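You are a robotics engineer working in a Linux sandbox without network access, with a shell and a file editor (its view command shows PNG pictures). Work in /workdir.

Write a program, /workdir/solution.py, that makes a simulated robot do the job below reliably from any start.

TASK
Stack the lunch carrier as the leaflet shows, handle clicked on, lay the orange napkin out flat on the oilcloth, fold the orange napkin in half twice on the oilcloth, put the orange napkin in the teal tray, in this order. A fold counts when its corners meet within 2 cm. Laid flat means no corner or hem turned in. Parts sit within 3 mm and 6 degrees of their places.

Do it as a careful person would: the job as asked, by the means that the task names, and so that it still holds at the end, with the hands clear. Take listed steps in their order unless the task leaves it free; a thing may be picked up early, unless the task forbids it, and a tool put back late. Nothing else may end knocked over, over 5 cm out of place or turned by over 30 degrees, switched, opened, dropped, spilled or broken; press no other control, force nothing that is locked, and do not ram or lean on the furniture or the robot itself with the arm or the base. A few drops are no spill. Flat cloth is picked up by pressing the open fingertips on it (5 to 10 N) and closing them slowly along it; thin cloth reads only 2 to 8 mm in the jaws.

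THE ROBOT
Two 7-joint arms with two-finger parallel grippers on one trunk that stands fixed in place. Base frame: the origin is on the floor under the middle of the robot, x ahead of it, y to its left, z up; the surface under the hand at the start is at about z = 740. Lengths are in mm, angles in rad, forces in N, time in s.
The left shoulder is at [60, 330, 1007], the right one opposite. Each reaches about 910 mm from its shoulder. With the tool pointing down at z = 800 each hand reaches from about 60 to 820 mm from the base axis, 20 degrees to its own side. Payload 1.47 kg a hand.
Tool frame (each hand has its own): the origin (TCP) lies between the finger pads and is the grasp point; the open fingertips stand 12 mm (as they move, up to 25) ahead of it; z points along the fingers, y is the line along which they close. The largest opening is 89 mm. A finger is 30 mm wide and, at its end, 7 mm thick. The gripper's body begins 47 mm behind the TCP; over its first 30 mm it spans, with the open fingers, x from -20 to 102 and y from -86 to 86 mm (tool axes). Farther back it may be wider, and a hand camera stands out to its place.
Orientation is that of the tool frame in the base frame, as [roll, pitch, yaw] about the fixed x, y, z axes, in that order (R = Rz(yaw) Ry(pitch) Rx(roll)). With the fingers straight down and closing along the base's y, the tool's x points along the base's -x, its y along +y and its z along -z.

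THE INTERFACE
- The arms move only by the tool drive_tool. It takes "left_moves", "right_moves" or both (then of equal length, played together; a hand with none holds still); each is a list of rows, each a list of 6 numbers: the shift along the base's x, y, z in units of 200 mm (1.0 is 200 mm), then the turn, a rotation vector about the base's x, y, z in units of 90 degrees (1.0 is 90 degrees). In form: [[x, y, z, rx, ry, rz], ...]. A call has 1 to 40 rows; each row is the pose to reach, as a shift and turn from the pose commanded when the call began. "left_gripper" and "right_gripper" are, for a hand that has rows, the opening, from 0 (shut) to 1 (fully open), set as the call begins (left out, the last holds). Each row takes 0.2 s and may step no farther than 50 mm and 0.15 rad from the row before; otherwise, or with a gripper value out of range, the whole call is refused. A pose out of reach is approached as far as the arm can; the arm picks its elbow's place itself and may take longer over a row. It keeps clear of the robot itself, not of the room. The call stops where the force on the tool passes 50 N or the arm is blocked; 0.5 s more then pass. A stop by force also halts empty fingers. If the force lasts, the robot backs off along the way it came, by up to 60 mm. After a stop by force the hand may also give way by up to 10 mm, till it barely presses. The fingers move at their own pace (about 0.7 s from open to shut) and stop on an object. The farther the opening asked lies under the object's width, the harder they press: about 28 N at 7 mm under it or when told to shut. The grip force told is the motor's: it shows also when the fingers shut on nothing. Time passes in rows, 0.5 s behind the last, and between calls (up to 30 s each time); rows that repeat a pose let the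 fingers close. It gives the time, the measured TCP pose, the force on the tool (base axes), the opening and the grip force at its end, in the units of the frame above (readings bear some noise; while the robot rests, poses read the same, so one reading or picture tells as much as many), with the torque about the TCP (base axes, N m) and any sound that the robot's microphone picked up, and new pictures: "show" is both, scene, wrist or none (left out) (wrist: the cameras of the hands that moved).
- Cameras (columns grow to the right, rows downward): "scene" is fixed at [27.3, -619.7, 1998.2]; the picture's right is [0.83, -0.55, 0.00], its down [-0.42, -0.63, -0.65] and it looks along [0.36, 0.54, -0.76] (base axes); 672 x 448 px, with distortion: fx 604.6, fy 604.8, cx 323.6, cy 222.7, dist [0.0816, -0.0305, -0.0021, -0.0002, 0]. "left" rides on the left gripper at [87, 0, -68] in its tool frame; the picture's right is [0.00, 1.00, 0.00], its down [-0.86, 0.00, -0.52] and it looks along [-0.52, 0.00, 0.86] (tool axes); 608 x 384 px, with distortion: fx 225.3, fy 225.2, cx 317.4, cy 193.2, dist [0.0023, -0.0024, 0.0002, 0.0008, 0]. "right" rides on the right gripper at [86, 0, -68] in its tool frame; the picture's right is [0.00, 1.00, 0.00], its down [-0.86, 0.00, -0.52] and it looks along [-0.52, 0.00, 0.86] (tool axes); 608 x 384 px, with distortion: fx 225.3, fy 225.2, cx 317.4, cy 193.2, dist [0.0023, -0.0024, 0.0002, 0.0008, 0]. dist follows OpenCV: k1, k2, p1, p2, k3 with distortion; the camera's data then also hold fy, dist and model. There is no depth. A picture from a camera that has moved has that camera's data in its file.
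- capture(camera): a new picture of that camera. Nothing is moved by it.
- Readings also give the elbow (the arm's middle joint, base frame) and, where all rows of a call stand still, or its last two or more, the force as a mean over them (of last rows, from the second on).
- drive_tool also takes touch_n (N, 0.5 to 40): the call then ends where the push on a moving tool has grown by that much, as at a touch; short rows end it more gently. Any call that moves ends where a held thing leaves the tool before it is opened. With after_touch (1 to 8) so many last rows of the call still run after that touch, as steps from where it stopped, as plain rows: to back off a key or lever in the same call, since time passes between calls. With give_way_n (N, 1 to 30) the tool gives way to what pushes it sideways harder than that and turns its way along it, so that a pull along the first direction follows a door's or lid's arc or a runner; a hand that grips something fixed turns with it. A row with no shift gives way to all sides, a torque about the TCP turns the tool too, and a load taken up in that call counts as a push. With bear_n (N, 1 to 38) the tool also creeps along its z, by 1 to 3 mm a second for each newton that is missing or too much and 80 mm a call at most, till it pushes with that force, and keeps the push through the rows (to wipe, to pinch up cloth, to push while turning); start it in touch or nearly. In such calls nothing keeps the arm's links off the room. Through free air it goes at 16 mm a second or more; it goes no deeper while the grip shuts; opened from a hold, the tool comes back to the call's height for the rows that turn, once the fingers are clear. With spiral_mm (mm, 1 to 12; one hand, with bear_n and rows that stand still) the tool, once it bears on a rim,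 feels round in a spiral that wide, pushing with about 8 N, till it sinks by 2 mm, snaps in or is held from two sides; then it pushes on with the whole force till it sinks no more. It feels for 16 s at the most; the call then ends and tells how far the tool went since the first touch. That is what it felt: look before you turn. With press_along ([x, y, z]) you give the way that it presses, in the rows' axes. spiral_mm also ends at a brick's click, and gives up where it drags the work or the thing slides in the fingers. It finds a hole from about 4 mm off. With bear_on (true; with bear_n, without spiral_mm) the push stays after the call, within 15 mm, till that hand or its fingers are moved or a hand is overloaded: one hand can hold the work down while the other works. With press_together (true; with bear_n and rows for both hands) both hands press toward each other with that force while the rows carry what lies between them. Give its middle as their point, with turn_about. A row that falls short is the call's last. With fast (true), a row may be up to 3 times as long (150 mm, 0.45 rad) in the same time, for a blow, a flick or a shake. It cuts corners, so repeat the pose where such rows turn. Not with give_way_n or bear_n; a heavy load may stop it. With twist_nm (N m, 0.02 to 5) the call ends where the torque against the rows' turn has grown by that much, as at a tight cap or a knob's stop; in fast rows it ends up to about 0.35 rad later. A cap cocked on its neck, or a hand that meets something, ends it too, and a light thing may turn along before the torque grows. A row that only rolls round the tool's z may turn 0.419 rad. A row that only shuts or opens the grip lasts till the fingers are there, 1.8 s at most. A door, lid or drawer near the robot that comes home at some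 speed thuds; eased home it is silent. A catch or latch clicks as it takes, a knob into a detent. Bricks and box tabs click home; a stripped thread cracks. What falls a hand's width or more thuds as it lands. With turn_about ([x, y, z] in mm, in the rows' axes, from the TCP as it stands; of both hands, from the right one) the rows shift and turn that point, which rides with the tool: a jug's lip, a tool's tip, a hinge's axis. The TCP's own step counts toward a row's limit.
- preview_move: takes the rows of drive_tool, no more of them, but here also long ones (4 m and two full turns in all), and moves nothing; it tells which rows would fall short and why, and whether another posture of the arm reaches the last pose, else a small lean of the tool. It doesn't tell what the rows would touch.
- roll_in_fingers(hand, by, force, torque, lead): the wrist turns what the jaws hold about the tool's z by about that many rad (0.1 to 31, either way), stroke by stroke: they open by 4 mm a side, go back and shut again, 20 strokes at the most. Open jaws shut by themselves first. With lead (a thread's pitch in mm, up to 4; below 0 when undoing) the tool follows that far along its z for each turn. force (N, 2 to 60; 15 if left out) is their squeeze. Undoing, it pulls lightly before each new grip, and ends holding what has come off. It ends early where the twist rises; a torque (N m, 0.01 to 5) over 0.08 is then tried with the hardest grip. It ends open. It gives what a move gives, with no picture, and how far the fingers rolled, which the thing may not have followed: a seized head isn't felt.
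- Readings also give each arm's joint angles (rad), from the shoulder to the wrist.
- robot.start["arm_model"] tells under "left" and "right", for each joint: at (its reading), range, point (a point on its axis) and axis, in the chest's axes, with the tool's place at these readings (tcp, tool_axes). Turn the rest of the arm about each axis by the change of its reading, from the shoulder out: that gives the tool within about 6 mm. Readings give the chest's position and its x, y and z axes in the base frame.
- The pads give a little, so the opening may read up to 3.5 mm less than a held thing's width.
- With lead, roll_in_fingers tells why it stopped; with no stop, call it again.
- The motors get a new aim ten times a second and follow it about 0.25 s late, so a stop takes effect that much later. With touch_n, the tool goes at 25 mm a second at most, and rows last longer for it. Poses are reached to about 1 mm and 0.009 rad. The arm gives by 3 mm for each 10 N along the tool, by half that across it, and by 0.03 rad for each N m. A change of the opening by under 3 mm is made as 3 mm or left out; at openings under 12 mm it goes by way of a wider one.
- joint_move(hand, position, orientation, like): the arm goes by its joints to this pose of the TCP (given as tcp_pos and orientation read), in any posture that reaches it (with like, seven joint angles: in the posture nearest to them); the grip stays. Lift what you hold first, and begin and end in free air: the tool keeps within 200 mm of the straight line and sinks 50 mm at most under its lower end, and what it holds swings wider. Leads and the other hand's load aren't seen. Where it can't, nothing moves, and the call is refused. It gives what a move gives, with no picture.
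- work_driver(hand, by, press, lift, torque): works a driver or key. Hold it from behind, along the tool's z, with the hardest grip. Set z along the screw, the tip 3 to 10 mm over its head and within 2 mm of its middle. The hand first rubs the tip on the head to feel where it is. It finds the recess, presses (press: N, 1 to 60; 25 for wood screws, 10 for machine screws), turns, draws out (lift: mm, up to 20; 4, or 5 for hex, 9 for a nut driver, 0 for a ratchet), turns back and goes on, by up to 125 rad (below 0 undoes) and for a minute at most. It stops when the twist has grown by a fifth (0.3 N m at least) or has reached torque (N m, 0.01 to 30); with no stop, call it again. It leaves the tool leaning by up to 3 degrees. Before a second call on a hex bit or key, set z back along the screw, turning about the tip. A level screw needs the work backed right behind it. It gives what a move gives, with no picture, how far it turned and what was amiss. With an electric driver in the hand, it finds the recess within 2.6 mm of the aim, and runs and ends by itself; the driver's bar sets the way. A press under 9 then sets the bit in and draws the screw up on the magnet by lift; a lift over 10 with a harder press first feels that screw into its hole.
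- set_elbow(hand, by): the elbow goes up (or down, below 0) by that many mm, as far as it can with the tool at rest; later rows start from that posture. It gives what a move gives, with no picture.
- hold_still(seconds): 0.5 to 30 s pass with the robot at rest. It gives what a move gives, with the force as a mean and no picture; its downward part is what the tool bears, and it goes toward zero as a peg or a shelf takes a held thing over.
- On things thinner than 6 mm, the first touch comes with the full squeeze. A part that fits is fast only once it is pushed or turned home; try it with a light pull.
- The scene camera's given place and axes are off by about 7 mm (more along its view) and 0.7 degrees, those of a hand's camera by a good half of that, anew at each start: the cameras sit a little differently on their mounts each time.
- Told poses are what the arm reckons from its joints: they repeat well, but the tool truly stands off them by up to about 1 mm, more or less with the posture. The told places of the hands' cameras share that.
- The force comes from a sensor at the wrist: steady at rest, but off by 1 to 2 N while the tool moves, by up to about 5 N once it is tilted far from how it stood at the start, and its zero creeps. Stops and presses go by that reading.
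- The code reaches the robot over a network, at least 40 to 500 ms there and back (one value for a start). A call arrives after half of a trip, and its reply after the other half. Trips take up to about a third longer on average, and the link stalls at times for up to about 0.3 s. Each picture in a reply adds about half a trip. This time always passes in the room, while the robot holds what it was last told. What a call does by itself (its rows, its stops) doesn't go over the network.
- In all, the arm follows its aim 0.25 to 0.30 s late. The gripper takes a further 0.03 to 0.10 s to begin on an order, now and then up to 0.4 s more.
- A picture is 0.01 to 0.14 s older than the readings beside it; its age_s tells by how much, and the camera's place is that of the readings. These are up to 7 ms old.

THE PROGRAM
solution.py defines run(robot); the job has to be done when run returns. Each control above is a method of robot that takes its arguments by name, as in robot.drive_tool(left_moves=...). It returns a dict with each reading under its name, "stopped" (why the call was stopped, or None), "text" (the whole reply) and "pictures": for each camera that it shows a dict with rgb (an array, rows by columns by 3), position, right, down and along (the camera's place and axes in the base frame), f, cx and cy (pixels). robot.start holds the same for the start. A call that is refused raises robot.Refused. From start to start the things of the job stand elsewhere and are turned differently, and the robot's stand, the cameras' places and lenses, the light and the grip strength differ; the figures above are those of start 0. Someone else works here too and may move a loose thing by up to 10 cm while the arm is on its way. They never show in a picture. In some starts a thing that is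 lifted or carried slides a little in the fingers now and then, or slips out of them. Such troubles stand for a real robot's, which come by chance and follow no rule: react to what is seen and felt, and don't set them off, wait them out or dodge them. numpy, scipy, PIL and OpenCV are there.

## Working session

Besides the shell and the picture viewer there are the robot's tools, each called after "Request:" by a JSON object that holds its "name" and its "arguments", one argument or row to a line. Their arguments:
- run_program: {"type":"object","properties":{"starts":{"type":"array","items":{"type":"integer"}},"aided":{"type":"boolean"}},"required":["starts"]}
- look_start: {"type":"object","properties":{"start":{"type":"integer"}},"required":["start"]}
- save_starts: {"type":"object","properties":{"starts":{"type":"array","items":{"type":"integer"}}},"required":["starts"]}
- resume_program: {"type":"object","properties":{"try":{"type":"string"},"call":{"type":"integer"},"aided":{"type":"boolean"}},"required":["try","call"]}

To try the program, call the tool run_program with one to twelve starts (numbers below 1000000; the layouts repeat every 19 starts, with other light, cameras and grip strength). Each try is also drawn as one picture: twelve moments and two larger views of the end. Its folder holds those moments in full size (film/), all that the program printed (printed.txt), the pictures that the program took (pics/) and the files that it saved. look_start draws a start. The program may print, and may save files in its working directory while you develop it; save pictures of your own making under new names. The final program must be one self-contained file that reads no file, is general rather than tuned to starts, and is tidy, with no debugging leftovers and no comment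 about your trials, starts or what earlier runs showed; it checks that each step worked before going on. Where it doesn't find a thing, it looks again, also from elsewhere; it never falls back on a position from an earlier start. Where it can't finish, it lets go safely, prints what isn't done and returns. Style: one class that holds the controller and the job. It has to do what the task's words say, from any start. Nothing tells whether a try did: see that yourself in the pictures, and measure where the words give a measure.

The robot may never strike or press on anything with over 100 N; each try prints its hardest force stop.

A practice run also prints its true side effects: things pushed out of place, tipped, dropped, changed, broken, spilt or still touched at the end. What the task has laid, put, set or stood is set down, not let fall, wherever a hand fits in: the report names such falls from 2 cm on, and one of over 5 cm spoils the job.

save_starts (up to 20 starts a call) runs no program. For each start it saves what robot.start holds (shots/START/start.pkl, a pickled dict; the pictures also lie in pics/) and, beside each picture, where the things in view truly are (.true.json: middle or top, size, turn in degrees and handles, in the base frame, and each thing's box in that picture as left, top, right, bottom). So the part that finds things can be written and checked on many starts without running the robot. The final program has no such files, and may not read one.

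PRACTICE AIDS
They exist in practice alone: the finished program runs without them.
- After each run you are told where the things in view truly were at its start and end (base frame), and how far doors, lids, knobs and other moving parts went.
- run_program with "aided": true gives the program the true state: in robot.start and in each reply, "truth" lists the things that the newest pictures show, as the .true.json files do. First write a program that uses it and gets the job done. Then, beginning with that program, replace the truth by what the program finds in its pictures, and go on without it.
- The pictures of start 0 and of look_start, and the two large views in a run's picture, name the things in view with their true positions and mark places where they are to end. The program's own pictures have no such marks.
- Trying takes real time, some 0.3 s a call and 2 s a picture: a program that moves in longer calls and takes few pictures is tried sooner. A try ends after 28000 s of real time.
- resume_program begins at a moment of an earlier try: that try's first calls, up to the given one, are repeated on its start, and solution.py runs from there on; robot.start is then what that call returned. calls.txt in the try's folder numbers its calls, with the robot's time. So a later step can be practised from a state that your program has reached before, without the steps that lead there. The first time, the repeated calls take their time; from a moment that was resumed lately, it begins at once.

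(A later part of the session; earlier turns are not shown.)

```bash
cd /workdir; ls; ls src; wc -l src/*; cat build.py; cat src/10*
```

```text
bak
build.py
cal0.py
cal1.py
cal2.py
core.py
dev.py
e1.py
exp.py
exp_base.py
fk.py
geo.py
job.py
lg
lib0.py
meas.py
off.py
pics
rp.py
runs
shots
solution.py
src
start0
sub.py
t1.py
t10.py
t11.py
t12.py
t13.py
t14.py
t15.py
t16.py
t17.py
t18.py
t19.py
t2.py
t20.py
t21.py
t22.py
t23.py
t24.py
t25.py
t26.py
t27.py
t28.py
t29.py
t3.py
t30.py
t31.py
t32.py
t33.py
t4.py
t40.py
t41.py
t42.py
t43.py
t44.py
t5.py
t6.py
t7.py
t8.py
t9.py
tl.py
tmp
un.py
x_c1.py
x_c2.py
x_c3.py
x_c4.py
x_c5.py
x_c6.py
x_c7.py
x_c8.py
x_c9.py
x_d1.py
x_d2.py
x_f2.py
x_full.py
x_h1.py
x_i1.py
x_k.py
x_n.py
x_par.py
x_t1.py
x_tr.py
00_head.py
10_motion.py
20_camera.py
30_edges.py
40_parts.py
50_carrier.py
60_cloth.py
70_handling.py
80_napkin.py
90_run.py
   290 src/00_head.py
   207 src/10_motion.py
   226 src/20_camera.py
    68 src/30_edges.py
   199 src/40_parts.py
   365 src/50_carrier.py
   209 src/60_cloth.py
   342 src/70_handling.py
   380 src/80_napkin.py
    44 src/90_run.py
  2330 total
import glob,sys,pickle,base64
s=''.join(open(f).read() for f in sorted(glob.glob('src/*.py')))
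open('job.py','w').write(s)
mem='MEM=None\n'
if len(sys.argv)>2:
    run,n=sys.argv[2],int(sys.argv[3]); sh=pickle.load(open(f'runs/{run}/shot_{n:03d}.pkl','rb'))
    mem='MEM=%r\n'%base64.b64encode(pickle.dumps((sh['memory'],sh['state'])))
    t=sh['state']['time_s']; print([l.strip() for l in open(f'runs/{run}/calls.txt') if 'capture' in l and 0<=float(l.split()[1])-t<3], sh['who'])
if len(sys.argv)>1: s+='\n'+open('dev.py').read()+mem+open(sys.argv[1]).read()
open('solution.py','w').write(s)

    # ---------------------------------------------------------------- moving the arms

    def pose(self, hand):
        return (vec(*self.state[hand + "_tcp_pos"]),
                Rotation.from_euler("xyz", self.state[hand + "_orientation"]).as_matrix())

    def gap(self, hand):
        return self.state[hand + "_finger_gap"]

    def force(self, hand):
        return vec(*self.state[hand + "_ft_force"])

    @staticmethod
    def tip_length(gap):
        """How far the fingertips stand ahead of the TCP at this opening."""
        return np.sqrt(55.0 ** 2 - (gap / 2 - 9) ** 2) - 30

    @staticmethod
    def lean_and_twist(rotation):
        """Split a tool rotation into a lean from straight down (rotation vector) and a twist, in rad."""
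        axis = np.cross(-UP, rotation[:, 2])
        lean = unit(axis) * np.arctan2(norm(axis), -rotation[2, 2])
        rest = Rotation.from_rotvec(-lean).as_matrix() @ rotation @ DOWN
        return lean, np.arctan2(rest[1, 0], rest[0, 0])

    @staticmethod
    def wrist(hand, pose):
        """Where the forearm ends when the tool has this pose."""
        along = pose[1][:, 2]
        flange = pose[0] - TOOL_LENGTH * along
        back = SHOULDER[hand] - flange
        return flange + WRIST_OFFSET * unit(back - (back @ along) * along)

    def spare_reach(self, hand, pose):
        """How much farther the arm could stretch at this pose."""
        return ARM_LENGTH - norm(self.wrist(hand, pose) - SHOULDER[hand])

    def spare_twist(self, hand, pose):
        """Roughly how many degrees the last joint stays from its stops at this pose."""
        twist = np.degrees(self.lean_and_twist(pose[1])[1])
        return abs(wrap(twist - heading(pose[0] - SHOULDER[hand])))

    def tracks(self, goals, step, other_way=False):
        """Cut the hands' lists of poses into rows, turning each wrist the way that its last joint should allow."""
        legs = {}
        for hand, poses in goals.items():
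            position, rotation = self.pose(hand)
            lean, twist = self.lean_and_twist(rotation)
            last_joint = self.state[hand + "_joint angles"][6] * (1 if hand == RIGHT else -1)
            middle = twist + last_joint - np.radians(heading(position - SHOULDER[hand]))
            legs[hand] = [np.r_[position, lean, twist]]
            for position, rotation in poses:
                lean, new = self.lean_and_twist(rotation)
                near = twist + wrap(new - twist, 2 * np.pi)
                centre = middle + np.radians(heading(position - SHOULDER[hand]))
                if abs(near - twist) > 0.3:
                    near = centre + wrap(new - centre, 2 * np.pi)
                    near -= other_way * 2 * np.pi * np.sign(near - twist)
                twist = near
                legs[hand].append(np.r_[position, lean, twist])
        rows = {hand: [] for hand in goals}
        for k in range(len(next(iter(goals.values())))):
            changes = {hand: leg[k + 1] - leg[k] for hand, leg in legs.items()}
            count = 1 + int(max(max(norm(d[:3]) / step, (norm(d[3:6]) + abs(d[6])) / max(0.13, step / 350))
                                for d in changes.values()))
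            for hand, change in changes.items():
                for q in legs[hand][k] + np.arange(1, count + 1)[:, None] / count * change:
                    rotation = Rotation.from_rotvec(q[3:6]) * Rotation.from_rotvec(q[6] * UP)
                    rows[hand].append((q[:3], rotation.as_matrix() @ DOWN))
        return rows

    def commanded(self, hand):
        """The pose that the next rows will count from."""
        return self.aim[hand] if hand in self.aim and self.error(hand, self.aim[hand]) < 3 else self.pose(hand)

    def take_in(self, reply):
        """Note the readings and sounds of a reply; returns why the call was stopped, or None."""
        self.state.update(reply)
        self.sounds += str(reply.get("heard", ""))
        return reply["stopped"]

    def drive(self, **arguments):
        stopped = self.take_in(self.robot.drive_tool(**arguments))
        if stopped or "bear_n" in arguments:
            self.aim.clear()
        return stopped

    @staticmethod
    def as_rows(origin, track):
        return np.array([np.r_[(p - origin[0]) / 200, Rotation.from_matrix(r @ origin[1].T).as_rotvec() / (np.pi / 2)]
                         for p, r in track])

    def can_follow(self, goals, other_way=False):
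        """Ask the robot whether the hands could follow these lists of poses together."""
        rows = {hand + "_moves": self.as_rows(self.commanded(hand), track[::-(len(track) // 40 + 1)][::-1]).tolist()
                for hand, track in self.tracks(goals, 45, other_way).items()}
        try:
            return "every row is in reach" in self.robot.preview_move(**rows)["text"]
        except self.robot.Refused:
            return False

    def move_both(self, goals, gaps=None, step=45.0, rest=0, other_way=False, **options):
        """Lead the hands through their poses together; returns why the motion stopped early, or None."""
        tracks = {hand: rows + rows[-1:] * rest for hand, rows in self.tracks(goals, step, other_way).items()}
        origin = {hand: self.commanded(hand) for hand in goals}
        arguments = {hand + "_gripper": float(np.clip(gap / FULL_GAP, 0, 1)) for hand, gap in (gaps or {}).items()}
        while any(tracks.values()):
            rows = {hand: self.as_rows(origin[hand], track[:40]) for hand, track in tracks.items()}
            count = min(int(np.cumprod(norm(r[:, 3:]) < 1.6).sum()) for r in rows.values())
            stopped = self.drive(**{hand + "_moves": r[:count].tolist() for hand, r in rows.items()},
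                                 **arguments, **options)
            if stopped:
                return stopped
            origin = {hand: track[count - 1] for hand, track in tracks.items()}
            self.aim.update(origin)
            tracks = {hand: track[count:] for hand, track in tracks.items()}
        return None

    def move(self, hand, *poses, gap=None, **options):
        return self.move_both({hand: poses}, None if gap is None else {hand: gap}, **options)

    def shift(self, hand, by, **options):
        return self.move(hand, shifted(self.pose(hand), by), **options)

    def set_gap(self, hand, gap, rows=1, **options):
        return self.drive(**{hand + "_moves": [[0.0] * 6] * rows, hand + "_gripper": gap / FULL_GAP}, **options)

    def error(self, hand, pose):
        """Distance from a pose, with each degree counted as 2 mm."""
        here = self.pose(hand)
        return max(norm(here[0] - pose[0]), 2 * angle_between(here[1], pose[1]))

    def settle(self, hand, pose, tolerance=1.0):
        """Close in on a pose in free air."""
        for _ in range(3):
            if self.error(hand, pose) < tolerance:
                break
            self.move(hand, pose, step=20, rest=1)

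    def within_reach(self, hand, pose):
        """The pose, drawn toward the shoulder as far as the arm needs."""
        inward = unit(at_height(SHOULDER[hand] - pose[0], 0))
        for _ in range(60):
            if self.spare_reach(hand, pose) > 6:
                break
            pose = shifted(pose, 4 * inward)
        return pose

    def column(self, hand, pose, height):
        """Poses that rise from a pose to a height, as steeply as the arm's reach allows."""
        levels = np.linspace(pose[0][2], height, int(max(height - pose[0][2], 0) / 43) + 2)[1:]
        return [self.within_reach(hand, (at_height(pose[0], z), pose[1])) for z in levels if z > pose[0][2] + 1]

    def go(self, hand, *poses, **options):
        """Move through free air; anything that stops the arm is an error."""
        stopped = self.move(hand, *poses, **options)
        if stopped:
            raise RuntimeError(f"the {hand} arm was stopped: {stopped}")

    def rise(self, hand, height):
        """Lift the hand in a call of its own: at the start of a long move the elbow may swing and the tool dip."""
        self.go(hand, *self.column(hand, self.pose(hand), height))

    def lead(self, hand, poses, **options):
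        """Go through poses in free air if the arm can, with its wrist turning either way; returns whether it did."""
        for other_way in (False, True):
            if self.can_follow({hand: poses}, other_way):
                self.go(hand, *poses, rest=2, other_way=other_way, **options)
                return self.error(hand, poses[-1]) < 8
        return False

    def travel(self, hand, pose, height=SAFE_HEIGHT, **options):
        """Go to a pose by way of a height that clears everything on the table.

        Where the arm may fall short, it stays up there till it has arrived; if need be, from a fresh posture.
        """
        self.rise(hand, height)
        if self.is_flipped(hand) and not self.held[hand]:
            self.park(hand, height)
        poses = self.column(hand, pose, height)[::-1] + [pose]
        if self.lead(hand, poses, **options):
            return
        for other_way in (False, False, True):
            self.go(hand, poses[0], rest=2, other_way=other_way, **options)
            if self.error(hand, poses[0]) < 8 and self.lead(hand, poses):
                return
            self.park(hand, height)
        raise RuntimeError(f"the {hand} arm can't get where it should")

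    def is_flipped(self, hand):
        return self.state[hand + "_joint angles"][5] < 0

    def unwind(self, hand, pose):
        """In free air, let an arm whose elbow has wandered or whose wrist has flipped take its easiest posture."""
        if abs(self.state[hand + "_joint angles"][2]) > 0.45 or self.is_flipped(hand) or self.error(hand, pose) > 8:
            orientation = Rotation.from_matrix(pose[1]).as_euler("xyz").tolist()
            self.attempt(lambda: self.take_in(self.robot.joint_move(
                hand=hand, position=pose[0].tolist(), orientation=orientation, like=list(EASY_JOINTS))))

    def park(self, hand, height=SAFE_HEIGHT):
        """Take the hand aside, high over its own end of the table."""
        pose = vec(420, 480 * np.sign(SHOULDER[hand][1]), max(height, SAFE_HEIGHT + 20)), facing(180)
        self.rise(hand, height)
        if not self.lead(hand, [pose]):
            self.go(hand, pose)
        self.unwind(hand, pose)
```

```bash
cd /workdir; cat src/70*; cat t40.py; cat t44.py; cat fk.py
```

```text
    # ---------------------------------------------------------------- planning how to lay cloth

    def obstacles(self):
        """The posts of the carrier, and of the tray's rim."""
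        sides = [box_corners(np.linspace(-1, 1, 16), (-1, 1), [0]) @ turn(UP, angle) for angle in (0, 90)]
        rim = apply(self.tray, (TRAY_HALF - 3) * np.vstack(sides))
        return np.vstack([self.posts(), [(x, y, 4, TABLE + TRAY_HEIGHT) for x, y, _ in rim]])

    def links(self, hand, pose, rise=0.0):
        """Points along the middle of an arm, from the gripper's body to near the elbow.

        Rise is how far the forearm goes from the lowest (0) to the highest (1) that it can be.
        """
        wrist = self.wrist(hand, pose)
        back = SHOULDER[hand] - wrist
        cosine = (FOREARM ** 2 + back @ back - (ARM_LENGTH - FOREARM) ** 2) / (2 * FOREARM * norm(back))
        bend = np.arccos(min(cosine, 1))
        forearm = turn(np.cross(back, UP), rise * np.degrees(bend)) @ unit(back)
        bulge = WRIST_BULGE * np.sign(SHOULDER[hand][1]) * unit(np.cross(back, pose[1][:, 2]))
        return np.vstack([pose[0] - np.outer((150, 200, TOOL_LENGTH), pose[1][:, 2]),
                          wrist + np.outer(range(0, 300, 40), forearm),
                          wrist + bulge + np.outer((0, 45, 90, 130), forearm)])

    def misses_posts(self, hand, pose, gap, posts, margin):
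        """Whether an arm and its gripper stay off the posts at a pose."""
        near = posts[(norm(posts[:, :2] - pose[0][:2]) < 260) & (posts[:, 3] > pose[0][2] - 60)]
        return (self.room(self.links(hand, pose), posts) > 46 + margin
                and (not len(near) or self.clearance(pose, gap, near) > margin))

    def is_clear(self, hand, pose, gap, posts):
        """Whether an arm can take a pose, and then stays off the posts, and its camera off the table."""
        return (self.spare_reach(hand, pose) > 8 and self.spare_twist(hand, pose) > 14
                and self.wrist(hand, pose)[0] > 190 and apply(pose, (103, 0, -47))[2] > TABLE + 22
                and self.misses_posts(hand, pose, gap, posts, 9))

    def is_safe(self, plan, posts):
        """Whether the arms can follow a whole plan, and stay off the posts all the way."""
        approach = self.raised(plan.pinch, HOVERS)
        retreat = self.raised(plan.landing[-1], HOVERS[::-1])
        carry, opening = plan.lift + plan.lay + plan.landing, plan.grips[LEFT].opening
        legs = [(approach, opening), (carry, 0), (plan.lift[-1:] + plan.shortcut[:1], 0),
                (retreat, 4 + (opening if plan.back else SLACK_GAP))]
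        return (all(self.misses_posts(hand, pose, gap, posts, 5) for steps, gap in legs
                    for a, b in zip(steps, steps[1:]) for hand in a for pose in poses_between(a[hand], b[hand]))
                and self.can_follow(self.by_hand(approach + carry)))

    @staticmethod
    def by_hand(steps):
        return {hand: [step[hand] for step in steps] for hand in steps[0]}

    def are_apart(self, left, right, gap):
        """Whether the two arms stay off each other at these poses."""
        if norm(self.links(LEFT, left, 1)[:, None] - self.links(RIGHT, right)).min() < 130:
            return False
        boxes, points = self.hand_model(gap)
        own = np.vstack([apply(chain(inverse(a), b), points) for a, b in ((left, right), (right, left))])[:, None]
        return norm(own - np.clip(own, boxes.min(-1), boxes.max(-1))).min() > 20

    @staticmethod
    def tilt(pose):
        """The way that a tool's top leans, as long as the sine of the lean."""
        return at_height(-pose[1][:, 2], 0)

    def stance(self, hand, aim, posts, wish=0, other=None):
        """The pose for an aim whose tilt is nearest to a wished one; None if there is none.

        An aim has a point for the fingertips, the camera's yaw, the place along the fingertips' edge that holds the
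        cloth (None: their lowest), and a slide if the fingers are to open or close on the table there.
        """
        rubbing = aim.slide is not None
        sides = aim.yaw + np.arange(0, 360, 180 if rubbing else 30)
        tilts = [0 * X] + [np.sin(np.radians(lean)) * toward(side) for lean in range(5, 46, 5) for side in sides]
        gap, upright = (aim.opening + 6) * rubbing, facing(aim.yaw)
        for tilt in sorted(tilts, key=lambda tilt: norm(tilt - wish)):
            rotation = turn(np.cross(UP, tilt), np.degrees(np.arcsin(norm(tilt)))) @ upright
            edge = self.low_edge(rotation) if aim.edge is None else aim.edge
            pose = (aim.point - at_height(edge * rotation[:, 0], -FINGER_HALF_WIDTH * abs(rotation[2, 0]))
                    - self.tip_length(0) * rotation[:, 2], rotation)
            if (self.is_clear(hand, pose, gap, posts) and (not other or self.are_apart(pose, other, gap))
                    and (not rubbing or self.is_clear(hand, shifted(pose, aim.slide), gap, posts))):
                return pose
        return None

    @staticmethod
    def low_edge(rotation):
        """Where along its x the fingertips of a tool touch the table first."""
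        return -FINGER_HALF_WIDTH * np.clip(4 * rotation[2, 0], -1, 1)

    def stances(self, aims, posts, wishes):
        """A stance for each hand that has an aim, tilted as nearly as may be as wished; None if there are none."""
        def misfit(poses):
            return max(norm(self.tilt(pose) - wishes[hand]) for hand, pose in poses.items())

        alone = {hand: self.stance(hand, aim, posts, wishes[hand]) for hand, aim in aims.items()}
        if len(aims) == 1 or not all(alone.values()):
            return alone if all(alone.values()) else None
        options, away = [], unit(aims[RIGHT].point - aims[LEFT].point) - Y
        for share in (0, 0.1, 0.25, 0.5):
            right = self.stance(RIGHT, aims[RIGHT], posts, self.tilt(alone[RIGHT]) + share * unit(away))
            left = self.stance(LEFT, aims[LEFT], posts, wishes[LEFT], right)
            options += [{LEFT: left, RIGHT: right}] if left else []
            if left and misfit({LEFT: left}) < misfit({RIGHT: right}) + 0.1:
                break
        return min(options, key=misfit, default=None)

    def over_edge(self, end, drop):
        """A way to lay the napkin: let it down before the table and draw it over the edge, which keeps it taut."""
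        top, brink = TABLE + drop + HEADROOM, vec(self.edge - 60, end[1], TABLE + 30)
        path = [at_height(brink + 120 * X, top), *np.linspace(at_height(brink, top), brink, 3),
                *np.linspace(brink, end + (-20, 0, 30), 8)[1:]]
        return SimpleNamespace(paths=[path], end=end, brush=30 * X, middle=end - drop / 2 * X, pace=dict(step=30))

    @staticmethod
    def in_a_sweep(end, along, drop):
        """A way to lay the napkin: sweep it down on the table, with the hands going along a direction."""
        top = drop + HEADROOM
        paths = [[end - (20 + (1 - gone) * (drop * (1 + spare / 3) - 20)) * along
                  + (top - (gone + spare * (down - gone)) * (top - 30)) * UP for gone, down in LAY_PATH]
                 for spare in (1, 0.6, 0.2)]
        return SimpleNamespace(paths=paths, end=end, brush=30 * along, middle=end - min(drop / 2, 140) * along,
                               pace=dict(step=145, fast=True))

    def plan_lay(self, grips, way, span=0.0, ironing=True):
        """Poses to pinch the napkin, hang it up and lay it down in a certain way; None if there are none.

        Two hands swing round till they stand side by side, with their fingertips so far apart (span).
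        Ironing is to open the fingers on the cloth at the end, which strokes the pinches out.
        """
        posts, first = self.obstacles(), np.mean([grip.held for grip in grips.values()], 0)
        swing = wrap(90 - heading(grips[LEFT].held - first)) if RIGHT in grips else 0.0
        offsets = {LEFT: span / 2 * Y, RIGHT: -span / 2 * Y}
        back = {hand: ironing * turn(UP, swing) @ (grip.point - grip.held) for hand, grip in grips.items()}

        def aims(middle, share=1, slides=None):
            return {hand: SimpleNamespace(
                point=middle + turn(UP, (share - 1) * swing) @ offsets[hand], yaw=yaws[hand] + share * swing,
                edge=self.low_edge(pinch[hand][1]), slide=slides and slides[hand],
                opening=grips[hand].opening if ironing or RIGHT not in grips else SLACK_GAP) for hand in grips}

        def between(start, stop, route):
            """Stances for steps of (middle, share of the swing), which tilt over from one stance to another."""
            found = []
            for step, share in zip(route, np.linspace(0, 1, len(route))):
                found.append(self.stances(aims(*step), posts, {
                    hand: (1 - share) * self.tilt(start[hand]) + share * self.tilt(stop[hand]) for hand in grips}))
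                if not found[-1]:
                    return None
            return found

        for yaws, pinch in self.pinch_options(grips, posts):
            rest = None
            for path in way.paths:
                rise = [(first + (path[0] - first) * (share, share, min(0.5 + 2 * share, 1)), share)
                        for share in np.linspace(0, 1, 3 + int(abs(swing) / 30))]
                fall = [(point, 1) for point in path]
                twists = [[(aim.yaw - heading(aim.point - SHOULDER[hand])) % 360 for hand, aim in aims(*step).items()]
                          for step in rise + fall]
                if abs(np.diff(twists, axis=0)).max() > 180:
                    continue
                rest = rest or self.stances(aims(way.end + 5 * UP, slides=back), posts,
                                            {hand: self.tilt(pinch[hand]) / 2 for hand in grips})
                if not rest:
                    break
                hang = self.stances(aims(path[0]), posts, {hand: self.tilt(rest[hand]) / 2 for hand in grips})
                lay = hang and between(hang, rest, fall)
                lift = lay and between(pinch, hang, rise)
                if lift:
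                    plan = SimpleNamespace(
                        grips=grips, way=way, pinch=pinch, lift=lift, lay=lay[1:], back=ironing and back, stretch=0,
                        shortcut=[step for step, point in zip(lay, path) if point[0] > self.edge + 50][1:],
                        landing=[{hand: shifted(pose, 4 * UP - way.brush) for hand, pose in rest.items()}, rest])
                    if self.is_safe(plan, posts):
                        return plan
        return None

    def is_free(self, poses, gap):
        """Whether the left hand can go on through some poses, and stays off the carrier and the tray."""
        posts = self.obstacles()
        way = [pose for a, b in zip(poses, poses[1:]) for pose in poses_between(a, b)]
        return all(self.misses_posts(LEFT, pose, gap, posts, 2) for pose in way) and self.can_follow({LEFT: poses})

    @staticmethod
    def leaning(ahead, lean, slant):
        """Tool that points down and ahead with one finger under the other, and to the left in the plane of its pads."""
        return turn(UP, ahead) @ turn(Y, -lean) @ turn(X, slant) @ facing(90)

    def at_finger(self, tip, rotation, gap):
        """The tool pose that puts the tip of the lower finger at a point."""
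        return tip - rotation @ (0, -np.sign(rotation[2, 1]) * gap / 2, self.tip_length(gap)), rotation

    def plan_clamp(self, y, ahead):
        """How the left hand brings its lower finger up under a side of the napkin that juts out over the table's edge.

        The plan has the poses, the place of the fingertip, and how deep the jaws then hold the cloth.
        """
        for lean, slant in product((55, 48), (0, 8, 15, 20, 25)):
            rotation = self.leaning(ahead, lean, slant)
            back = FINGER_HALF_WIDTH * rotation[0, 0] + 3
            tip = vec(self.edge - back, y - back * np.tan(np.radians(ahead)),
                      TABLE + 3 - FINGER_HALF_WIDTH * rotation[2, 0])
            poses = [self.at_finger(tip + (far, 0, rise), rotation, CLAMP_GAP)
                     for far, rise in ((-10, 100), (-27, 22), (-27, -22), (0, -27), (0, 0))]
            if self.is_free(poses, CLAMP_GAP):
                return SimpleNamespace(poses=poses, tip=tip, ahead=ahead, lean=lean, slant=slant, depth=OVERHANG - back)
        raise RuntimeError("the left hand can't get under the napkin")

    def plan_turnover(self, clamp, far_end):
        """Poses that lead the clamped end of the napkin over in an arc, and down on its far end."""
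        stop, swing = apply(far_end, (clamp.depth, 0, 14)), heading(-far_end[1][:, 0]) - clamp.ahead
        for tilt in (45, 38, 30, 22):
            arc = [self.at_finger(clamp.tip + share * (stop - clamp.tip) + 85 * np.sin(np.pi * share) * UP,
                                  self.leaning(clamp.ahead + share * swing, clamp.lean - share * (clamp.lean + tilt),
                                               clamp.slant), 0)
                   for share in np.linspace(0, 1, 13)[1:]]
            if self.is_free(arc, 0) and self.is_free(self.letting_go(stop, arc[-1][1]), PINCH_GAP):
                return stop, arc
        raise RuntimeError("the left hand can't turn the napkin over")

    def letting_go(self, tip, rotation):
        """Poses that draw the open hand's lower finger out from under the cloth that it held."""
        back = unit(at_height(-np.sign(rotation[2, 1]) * rotation[:, 1], 0))
        return [self.at_finger(tip + far * back + rise * UP, rotation, PINCH_GAP)
                for far, rise in ((0, 0), (26, 4), (36, 60))]

    def plan_tray_lay(self, clamp):
        """The fingertip's place in the tray, and poses that draw the napkin over the far rim and lay it down."""
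        sides = sorted(ring(1, 4) @ self.tray[1].T, key=lambda side: -side @ X)
        for along, lean, far in product(sides[:3], (40, 30, 20), (165, 135)):
            frame, rotation = (self.tray[0], turn(UP, heading(along))), self.leaning(heading(along), lean, clamp.slant)
            stop = apply(frame, (clamp.depth + 3 - NAPKIN / 4, -OFF_MIDDLE, TRAY_FLOOR + 14))
            poses = [self.at_finger(stop + ahead * along + rise * UP, rotation, 0)
                     for ahead, rise in ((far, 185), (far, 133), (0, 0))]
            if self.is_free(poses, 0) and self.is_free(self.letting_go(stop, rotation), PINCH_GAP):
                return stop, poses
        raise RuntimeError("the left hand can't get at the tray")

    def pinch_options(self, grips, posts):
        """The ways to turn the cameras for some pinches, as (yaws, stances); those that lean least come first."""
        options = []
        for sides in product((90, -90), repeat=len(grips)):
            yaws = {hand: grips[hand].angle + side for hand, side in zip(grips, sides)}
            aims = {hand: SimpleNamespace(point=grip.point, yaw=yaws[hand], edge=None, slide=grip.held - grip.point,
                                          opening=grip.opening) for hand, grip in grips.items()}
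            pinch = self.stances(aims, posts, dict.fromkeys(grips, 0))
            options += [(yaws, pinch)] if pinch else []
        return sorted(options, key=lambda option: sum(norm(self.tilt(pose)) for pose in option[1].values()))

    # ---------------------------------------------------------------- handling cloth

    def follow_steps(self, steps, **options):
        """Lead the hands through a list of stances, also past a slip; returns whether they got to the last."""
        for _ in range(3):
            stopped = self.move_both(self.by_hand(steps), **options)
            if "left the tool" not in (stopped or ""):
                break
            steps = steps[np.argmin([self.error(LEFT, step[LEFT]) for step in steps]):]
        return not stopped and all(self.error(hand, pose) < 25 for hand, pose in steps[-1].items())

    def raised(self, poses, rises):
        """A stance, lifted by each of some heights."""
        return [{hand: self.within_reach(hand, shifted(pose, rise * UP)) for hand, pose in poses.items()}
                for rise in rises]

    def touch_down(self, poses, opening):
        """Bring the open fingertips down on the cloth, side by side."""
        if not self.follow_steps(self.raised(poses, HOVERS), gaps=dict.fromkeys(poses, opening), step=40, rest=1):
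            raise RuntimeError("the hands can't get down to the napkin")
        for hand, pose in poses.items():
            self.move(hand, shifted(pose, -8 * UP), touch_n=3, step=10)

    def rub(self, slides, start, stop, force):
        """Press the fingertips on the table and take them slowly from one opening to another, while the hands slide."""
        def press(gap, share=0.0, rise=0.0, rows=2):
            moves = {hand + "_moves": [[*((share * slide + rise * UP) / 200), 0, 0, 0]] * rows
                     for hand, slide in slides.items()}
            return self.drive(**moves, **{hand + "_gripper": gap / FULL_GAP for hand in slides},
                              bear_n=force, press_along=[0, 0, -1])

        for rows in (2, 5, 5, 5):
            if press(start, rows=rows):
                raise RuntimeError("the fingertips can't press on the napkin")
            if min(self.force(hand)[2] for hand in slides) > 0.6 * force:
                break
        steps = max(round(max(abs(stop - start), *map(norm, slides.values())) / 13), 1)
        gaps = np.linspace(start, stop, steps + 1)
        for gap, rise in zip(gaps[1:], np.diff(self.tip_length(np.maximum(gaps, PINCH_GAP)))):
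            press(gap, 1 / steps, rise)

    def release(self, hands, opening):
        """Open the fingers on the cloth and lift them off."""
        poses = {hand: self.pose(hand) for hand in hands}
        self.follow_steps([poses], gaps=dict.fromkeys(hands, opening + 4), rest=1)
        self.follow_steps(self.raised(poses, np.linspace(0, max(SAFE_HEIGHT - poses[LEFT][0][2], 0), 6)[1:]))

    def draw_taut(self, plan):
        """Move the left hand aside till the hanging napkin pulls, and keep it so far out for the rest of a plan."""
        start = self.pose(LEFT)
        self.shift(LEFT, plan.stretch * Y, touch_n=3, step=15)
        gain = (self.pose(LEFT)[0] - start[0]) * Y - 10 * Y
        self.move(LEFT, shifted(start, gain))
        for step in plan.lay + plan.landing:
            step[LEFT] = shifted(step[LEFT], gain)

    def carry(self, plan):
        """Hang the pinched napkin up and bring it down again; with a hold lost, it doesn't leave the table."""
        def holding():
            return all(self.gap(hand) > 0.9 for hand in plan.grips)

        hung = self.follow_steps(plan.lift, step=35, rest=6)
        if hung and holding() and plan.stretch:
            self.draw_taut(plan)
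        laid = hung and holding() and self.follow_steps(plan.lay, rest=1, **plan.way.pace)
        if not laid:
            self.follow_steps(plan.shortcut, step=25)
        if not (self.follow_steps(plan.landing, step=12, rest=1) and laid and holding()):
            raise RuntimeError("the napkin couldn't be laid down as planned")

    def lay(self, plans):
        """Pinch the napkin, hang it up, lay it down and let go, by the first of some plans that can be done."""
        plan = next(filter(None, plans), None)
        if not plan:
            raise RuntimeError("the hands can't get at the napkin")
        slides = {hand: grip.held - grip.point for hand, grip in plan.grips.items()}
        opening, misses = plan.grips[LEFT].opening, self.misses
        self.misses = misses + [grip.point for grip in plan.grips.values()]
        try:
            self.touch_down(plan.pinch, opening)
            self.rub(slides, opening, 0, 6)
            missed = [grip.point for hand, grip in plan.grips.items() if not 1.3 < self.gap(hand) < 30]
            self.misses = missed and misses + missed
            if missed:
                self.rub({hand: -slide for hand, slide in slides.items()}, 0, opening + 2, 3)
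                raise RuntimeError("the fingers didn't get a good hold of the napkin")
            self.napkin, self.last_held = plan.way.middle, plan.way.end
            self.carry(plan)
            if plan.back:
                self.rub(plan.back, 0, opening + 2, 3)
            elif RIGHT in plan.grips:
                opening = SLACK_GAP
        finally:
            self.release(plan.grips, opening)
from un import *
r='087_start107'; j=U(r)
ST=[CARRIER,RED,YELLOW,LID,HANDLE]
j.spot(CARRIER,view(j,r,37)); j.stack=ST; j.spot(CARRIER,view(j,r,264)); j.stack=ST+[SPOON]
print(j.spot_tray(view(j,r,278)))
j.can_follow=lambda *a,**k:True
for n in (281,303,331,358):
    c=j.cloth_in(view(j,r,n)); j.napkin=(c.outline.min(0)+c.outline.max(0))/2
    j.stalls = 0 if c.share > min(j.widest + 0.04, 0.75) else j.stalls + 1; j.touches=j.touches+1 if c.share>0.75 else 0; j.widest=max(j.widest,c.share)
    plan=next(filter(None,j.spreading_plans(c))); j.last_held=plan.way.end
    print(n,{h:g.point[:2].round() for h,g in plan.grips.items()},plan.way.end,plan.way.pace)
posts=j.posts(); pickle.dump((plan,posts),open('tmp/p107.pkl','wb'))
for name,steps,gap in (('appr',j.raised(plan.pinch,HOVERS),40),('lift',plan.lift,0),('lay',plan.lay,0),('land',plan.landing,0),('ret',j.raised(plan.landing[-1],HOVERS[::-1]),44)):
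    for s in steps:
        p=s[RIGHT]; print(name,p[0].round(),'tilt',j.tilt(p)[:2].round(2),'yaw %.0f'%heading(-p[1][:,0]),'links %.0f hand %.0f'%(j.room(j.links(RIGHT,p),posts)-46,j.clearance(p,gap,posts)),'reach %.0f twist %.0f'%(j.spare_reach(RIGHT,p),j.spare_twist(RIGHT,p)))
from fk import *
j=J()
def pose_of(l):
    m=re.match(r'\[\d+\] \S+ [lr] \d+ \[([^]]*)\].* q (\[[^]]*\])',l); return vec(*map(float,m[1].split())),Rotation.from_rotvec(eval(m[2])).as_matrix()
for t,who,h,cur,l in joints('088_start107'):
    if h=='r':
        p,ax=fk(RIGHT,cur[RIGHT]); print(who,p[3:].round().tolist(),'ax6',ax[5].round(2),'model',j.wrist(RIGHT,pose_of(l)).round())
rows=[]
for d in sorted(glob.glob('runs/085_*'))[:12]:
    for t,who,h,cur,l in joints(d[5:]):
        if any(w in who for w in ('touch_down','carry','press','release','follow_steps','slide','clamp','fold_second')):
            H=LEFT if h=='l' else RIGHT; p,ax=fk(H,cur[H]); P=pose_of(l)
            w=p[5]; back=SHOULDER[H]-w; e=p[3]-w; e-=e@unit(back)*unit(back); up=unit(UP-UP@unit(back)*unit(back)); side=np.cross(unit(back),up)
            rows.append((h=='r',np.degrees(np.arctan2(e@side,e@up)),norm(w-j.wrist(H,P)),norm(j.tilt(P)),*P[0],*P[1].ravel(),*w,*p[3],*ax[5]))
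rows=np.array(rows); np.save('tmp/arms.npy',rows)
for r in (0,1):
    a=rows[rows[:,0]==r]; print('right' if r else 'left',len(a),'swivel',np.percentile(a[:,1],(0,2,25,50,75,98,100)).round(),'wrist err',np.percentile(a[:,2],(50,90,99,100)).round())
from off import *
import re
st=pickle.load(open('shots/0/start.pkl','rb')); M=st['arm_model']
def fk(h,a):
    js=[dict(point=p,axis=a,at=t) for p,a,t in zip(M[h]['point'],M[h]['axis'],M[h]['at'])]; T=(np.zeros(3),np.eye(3)); pts=[]; ax=[]
    for q,x in zip(js,a):
        p=vec(*q['point']); pts.append(apply(T,p)); ax.append(T[1]@vec(*q['axis'])); R=turn(vec(*q['axis']),np.degrees(x-q['at'])); T=chain(T,(p-R@p,R))
    return np.array(pts+[apply(T,vec(*M[h]['tcp']))])+(0,0,1007), np.array(ax)
def joints(run):
    cur={}
    for l in open(f'runs/{run}/log.txt'):
        m=re.match(r'\[(\d+)\] (\S+) ([lr]) .* j \[([^]]*)\]',l)
        if m:
            cur[LEFT if m[3]=='l' else RIGHT]=[float(x) for x in m[4].split()]
            yield int(m[1]),m[2],m[3],dict(cur),l
```

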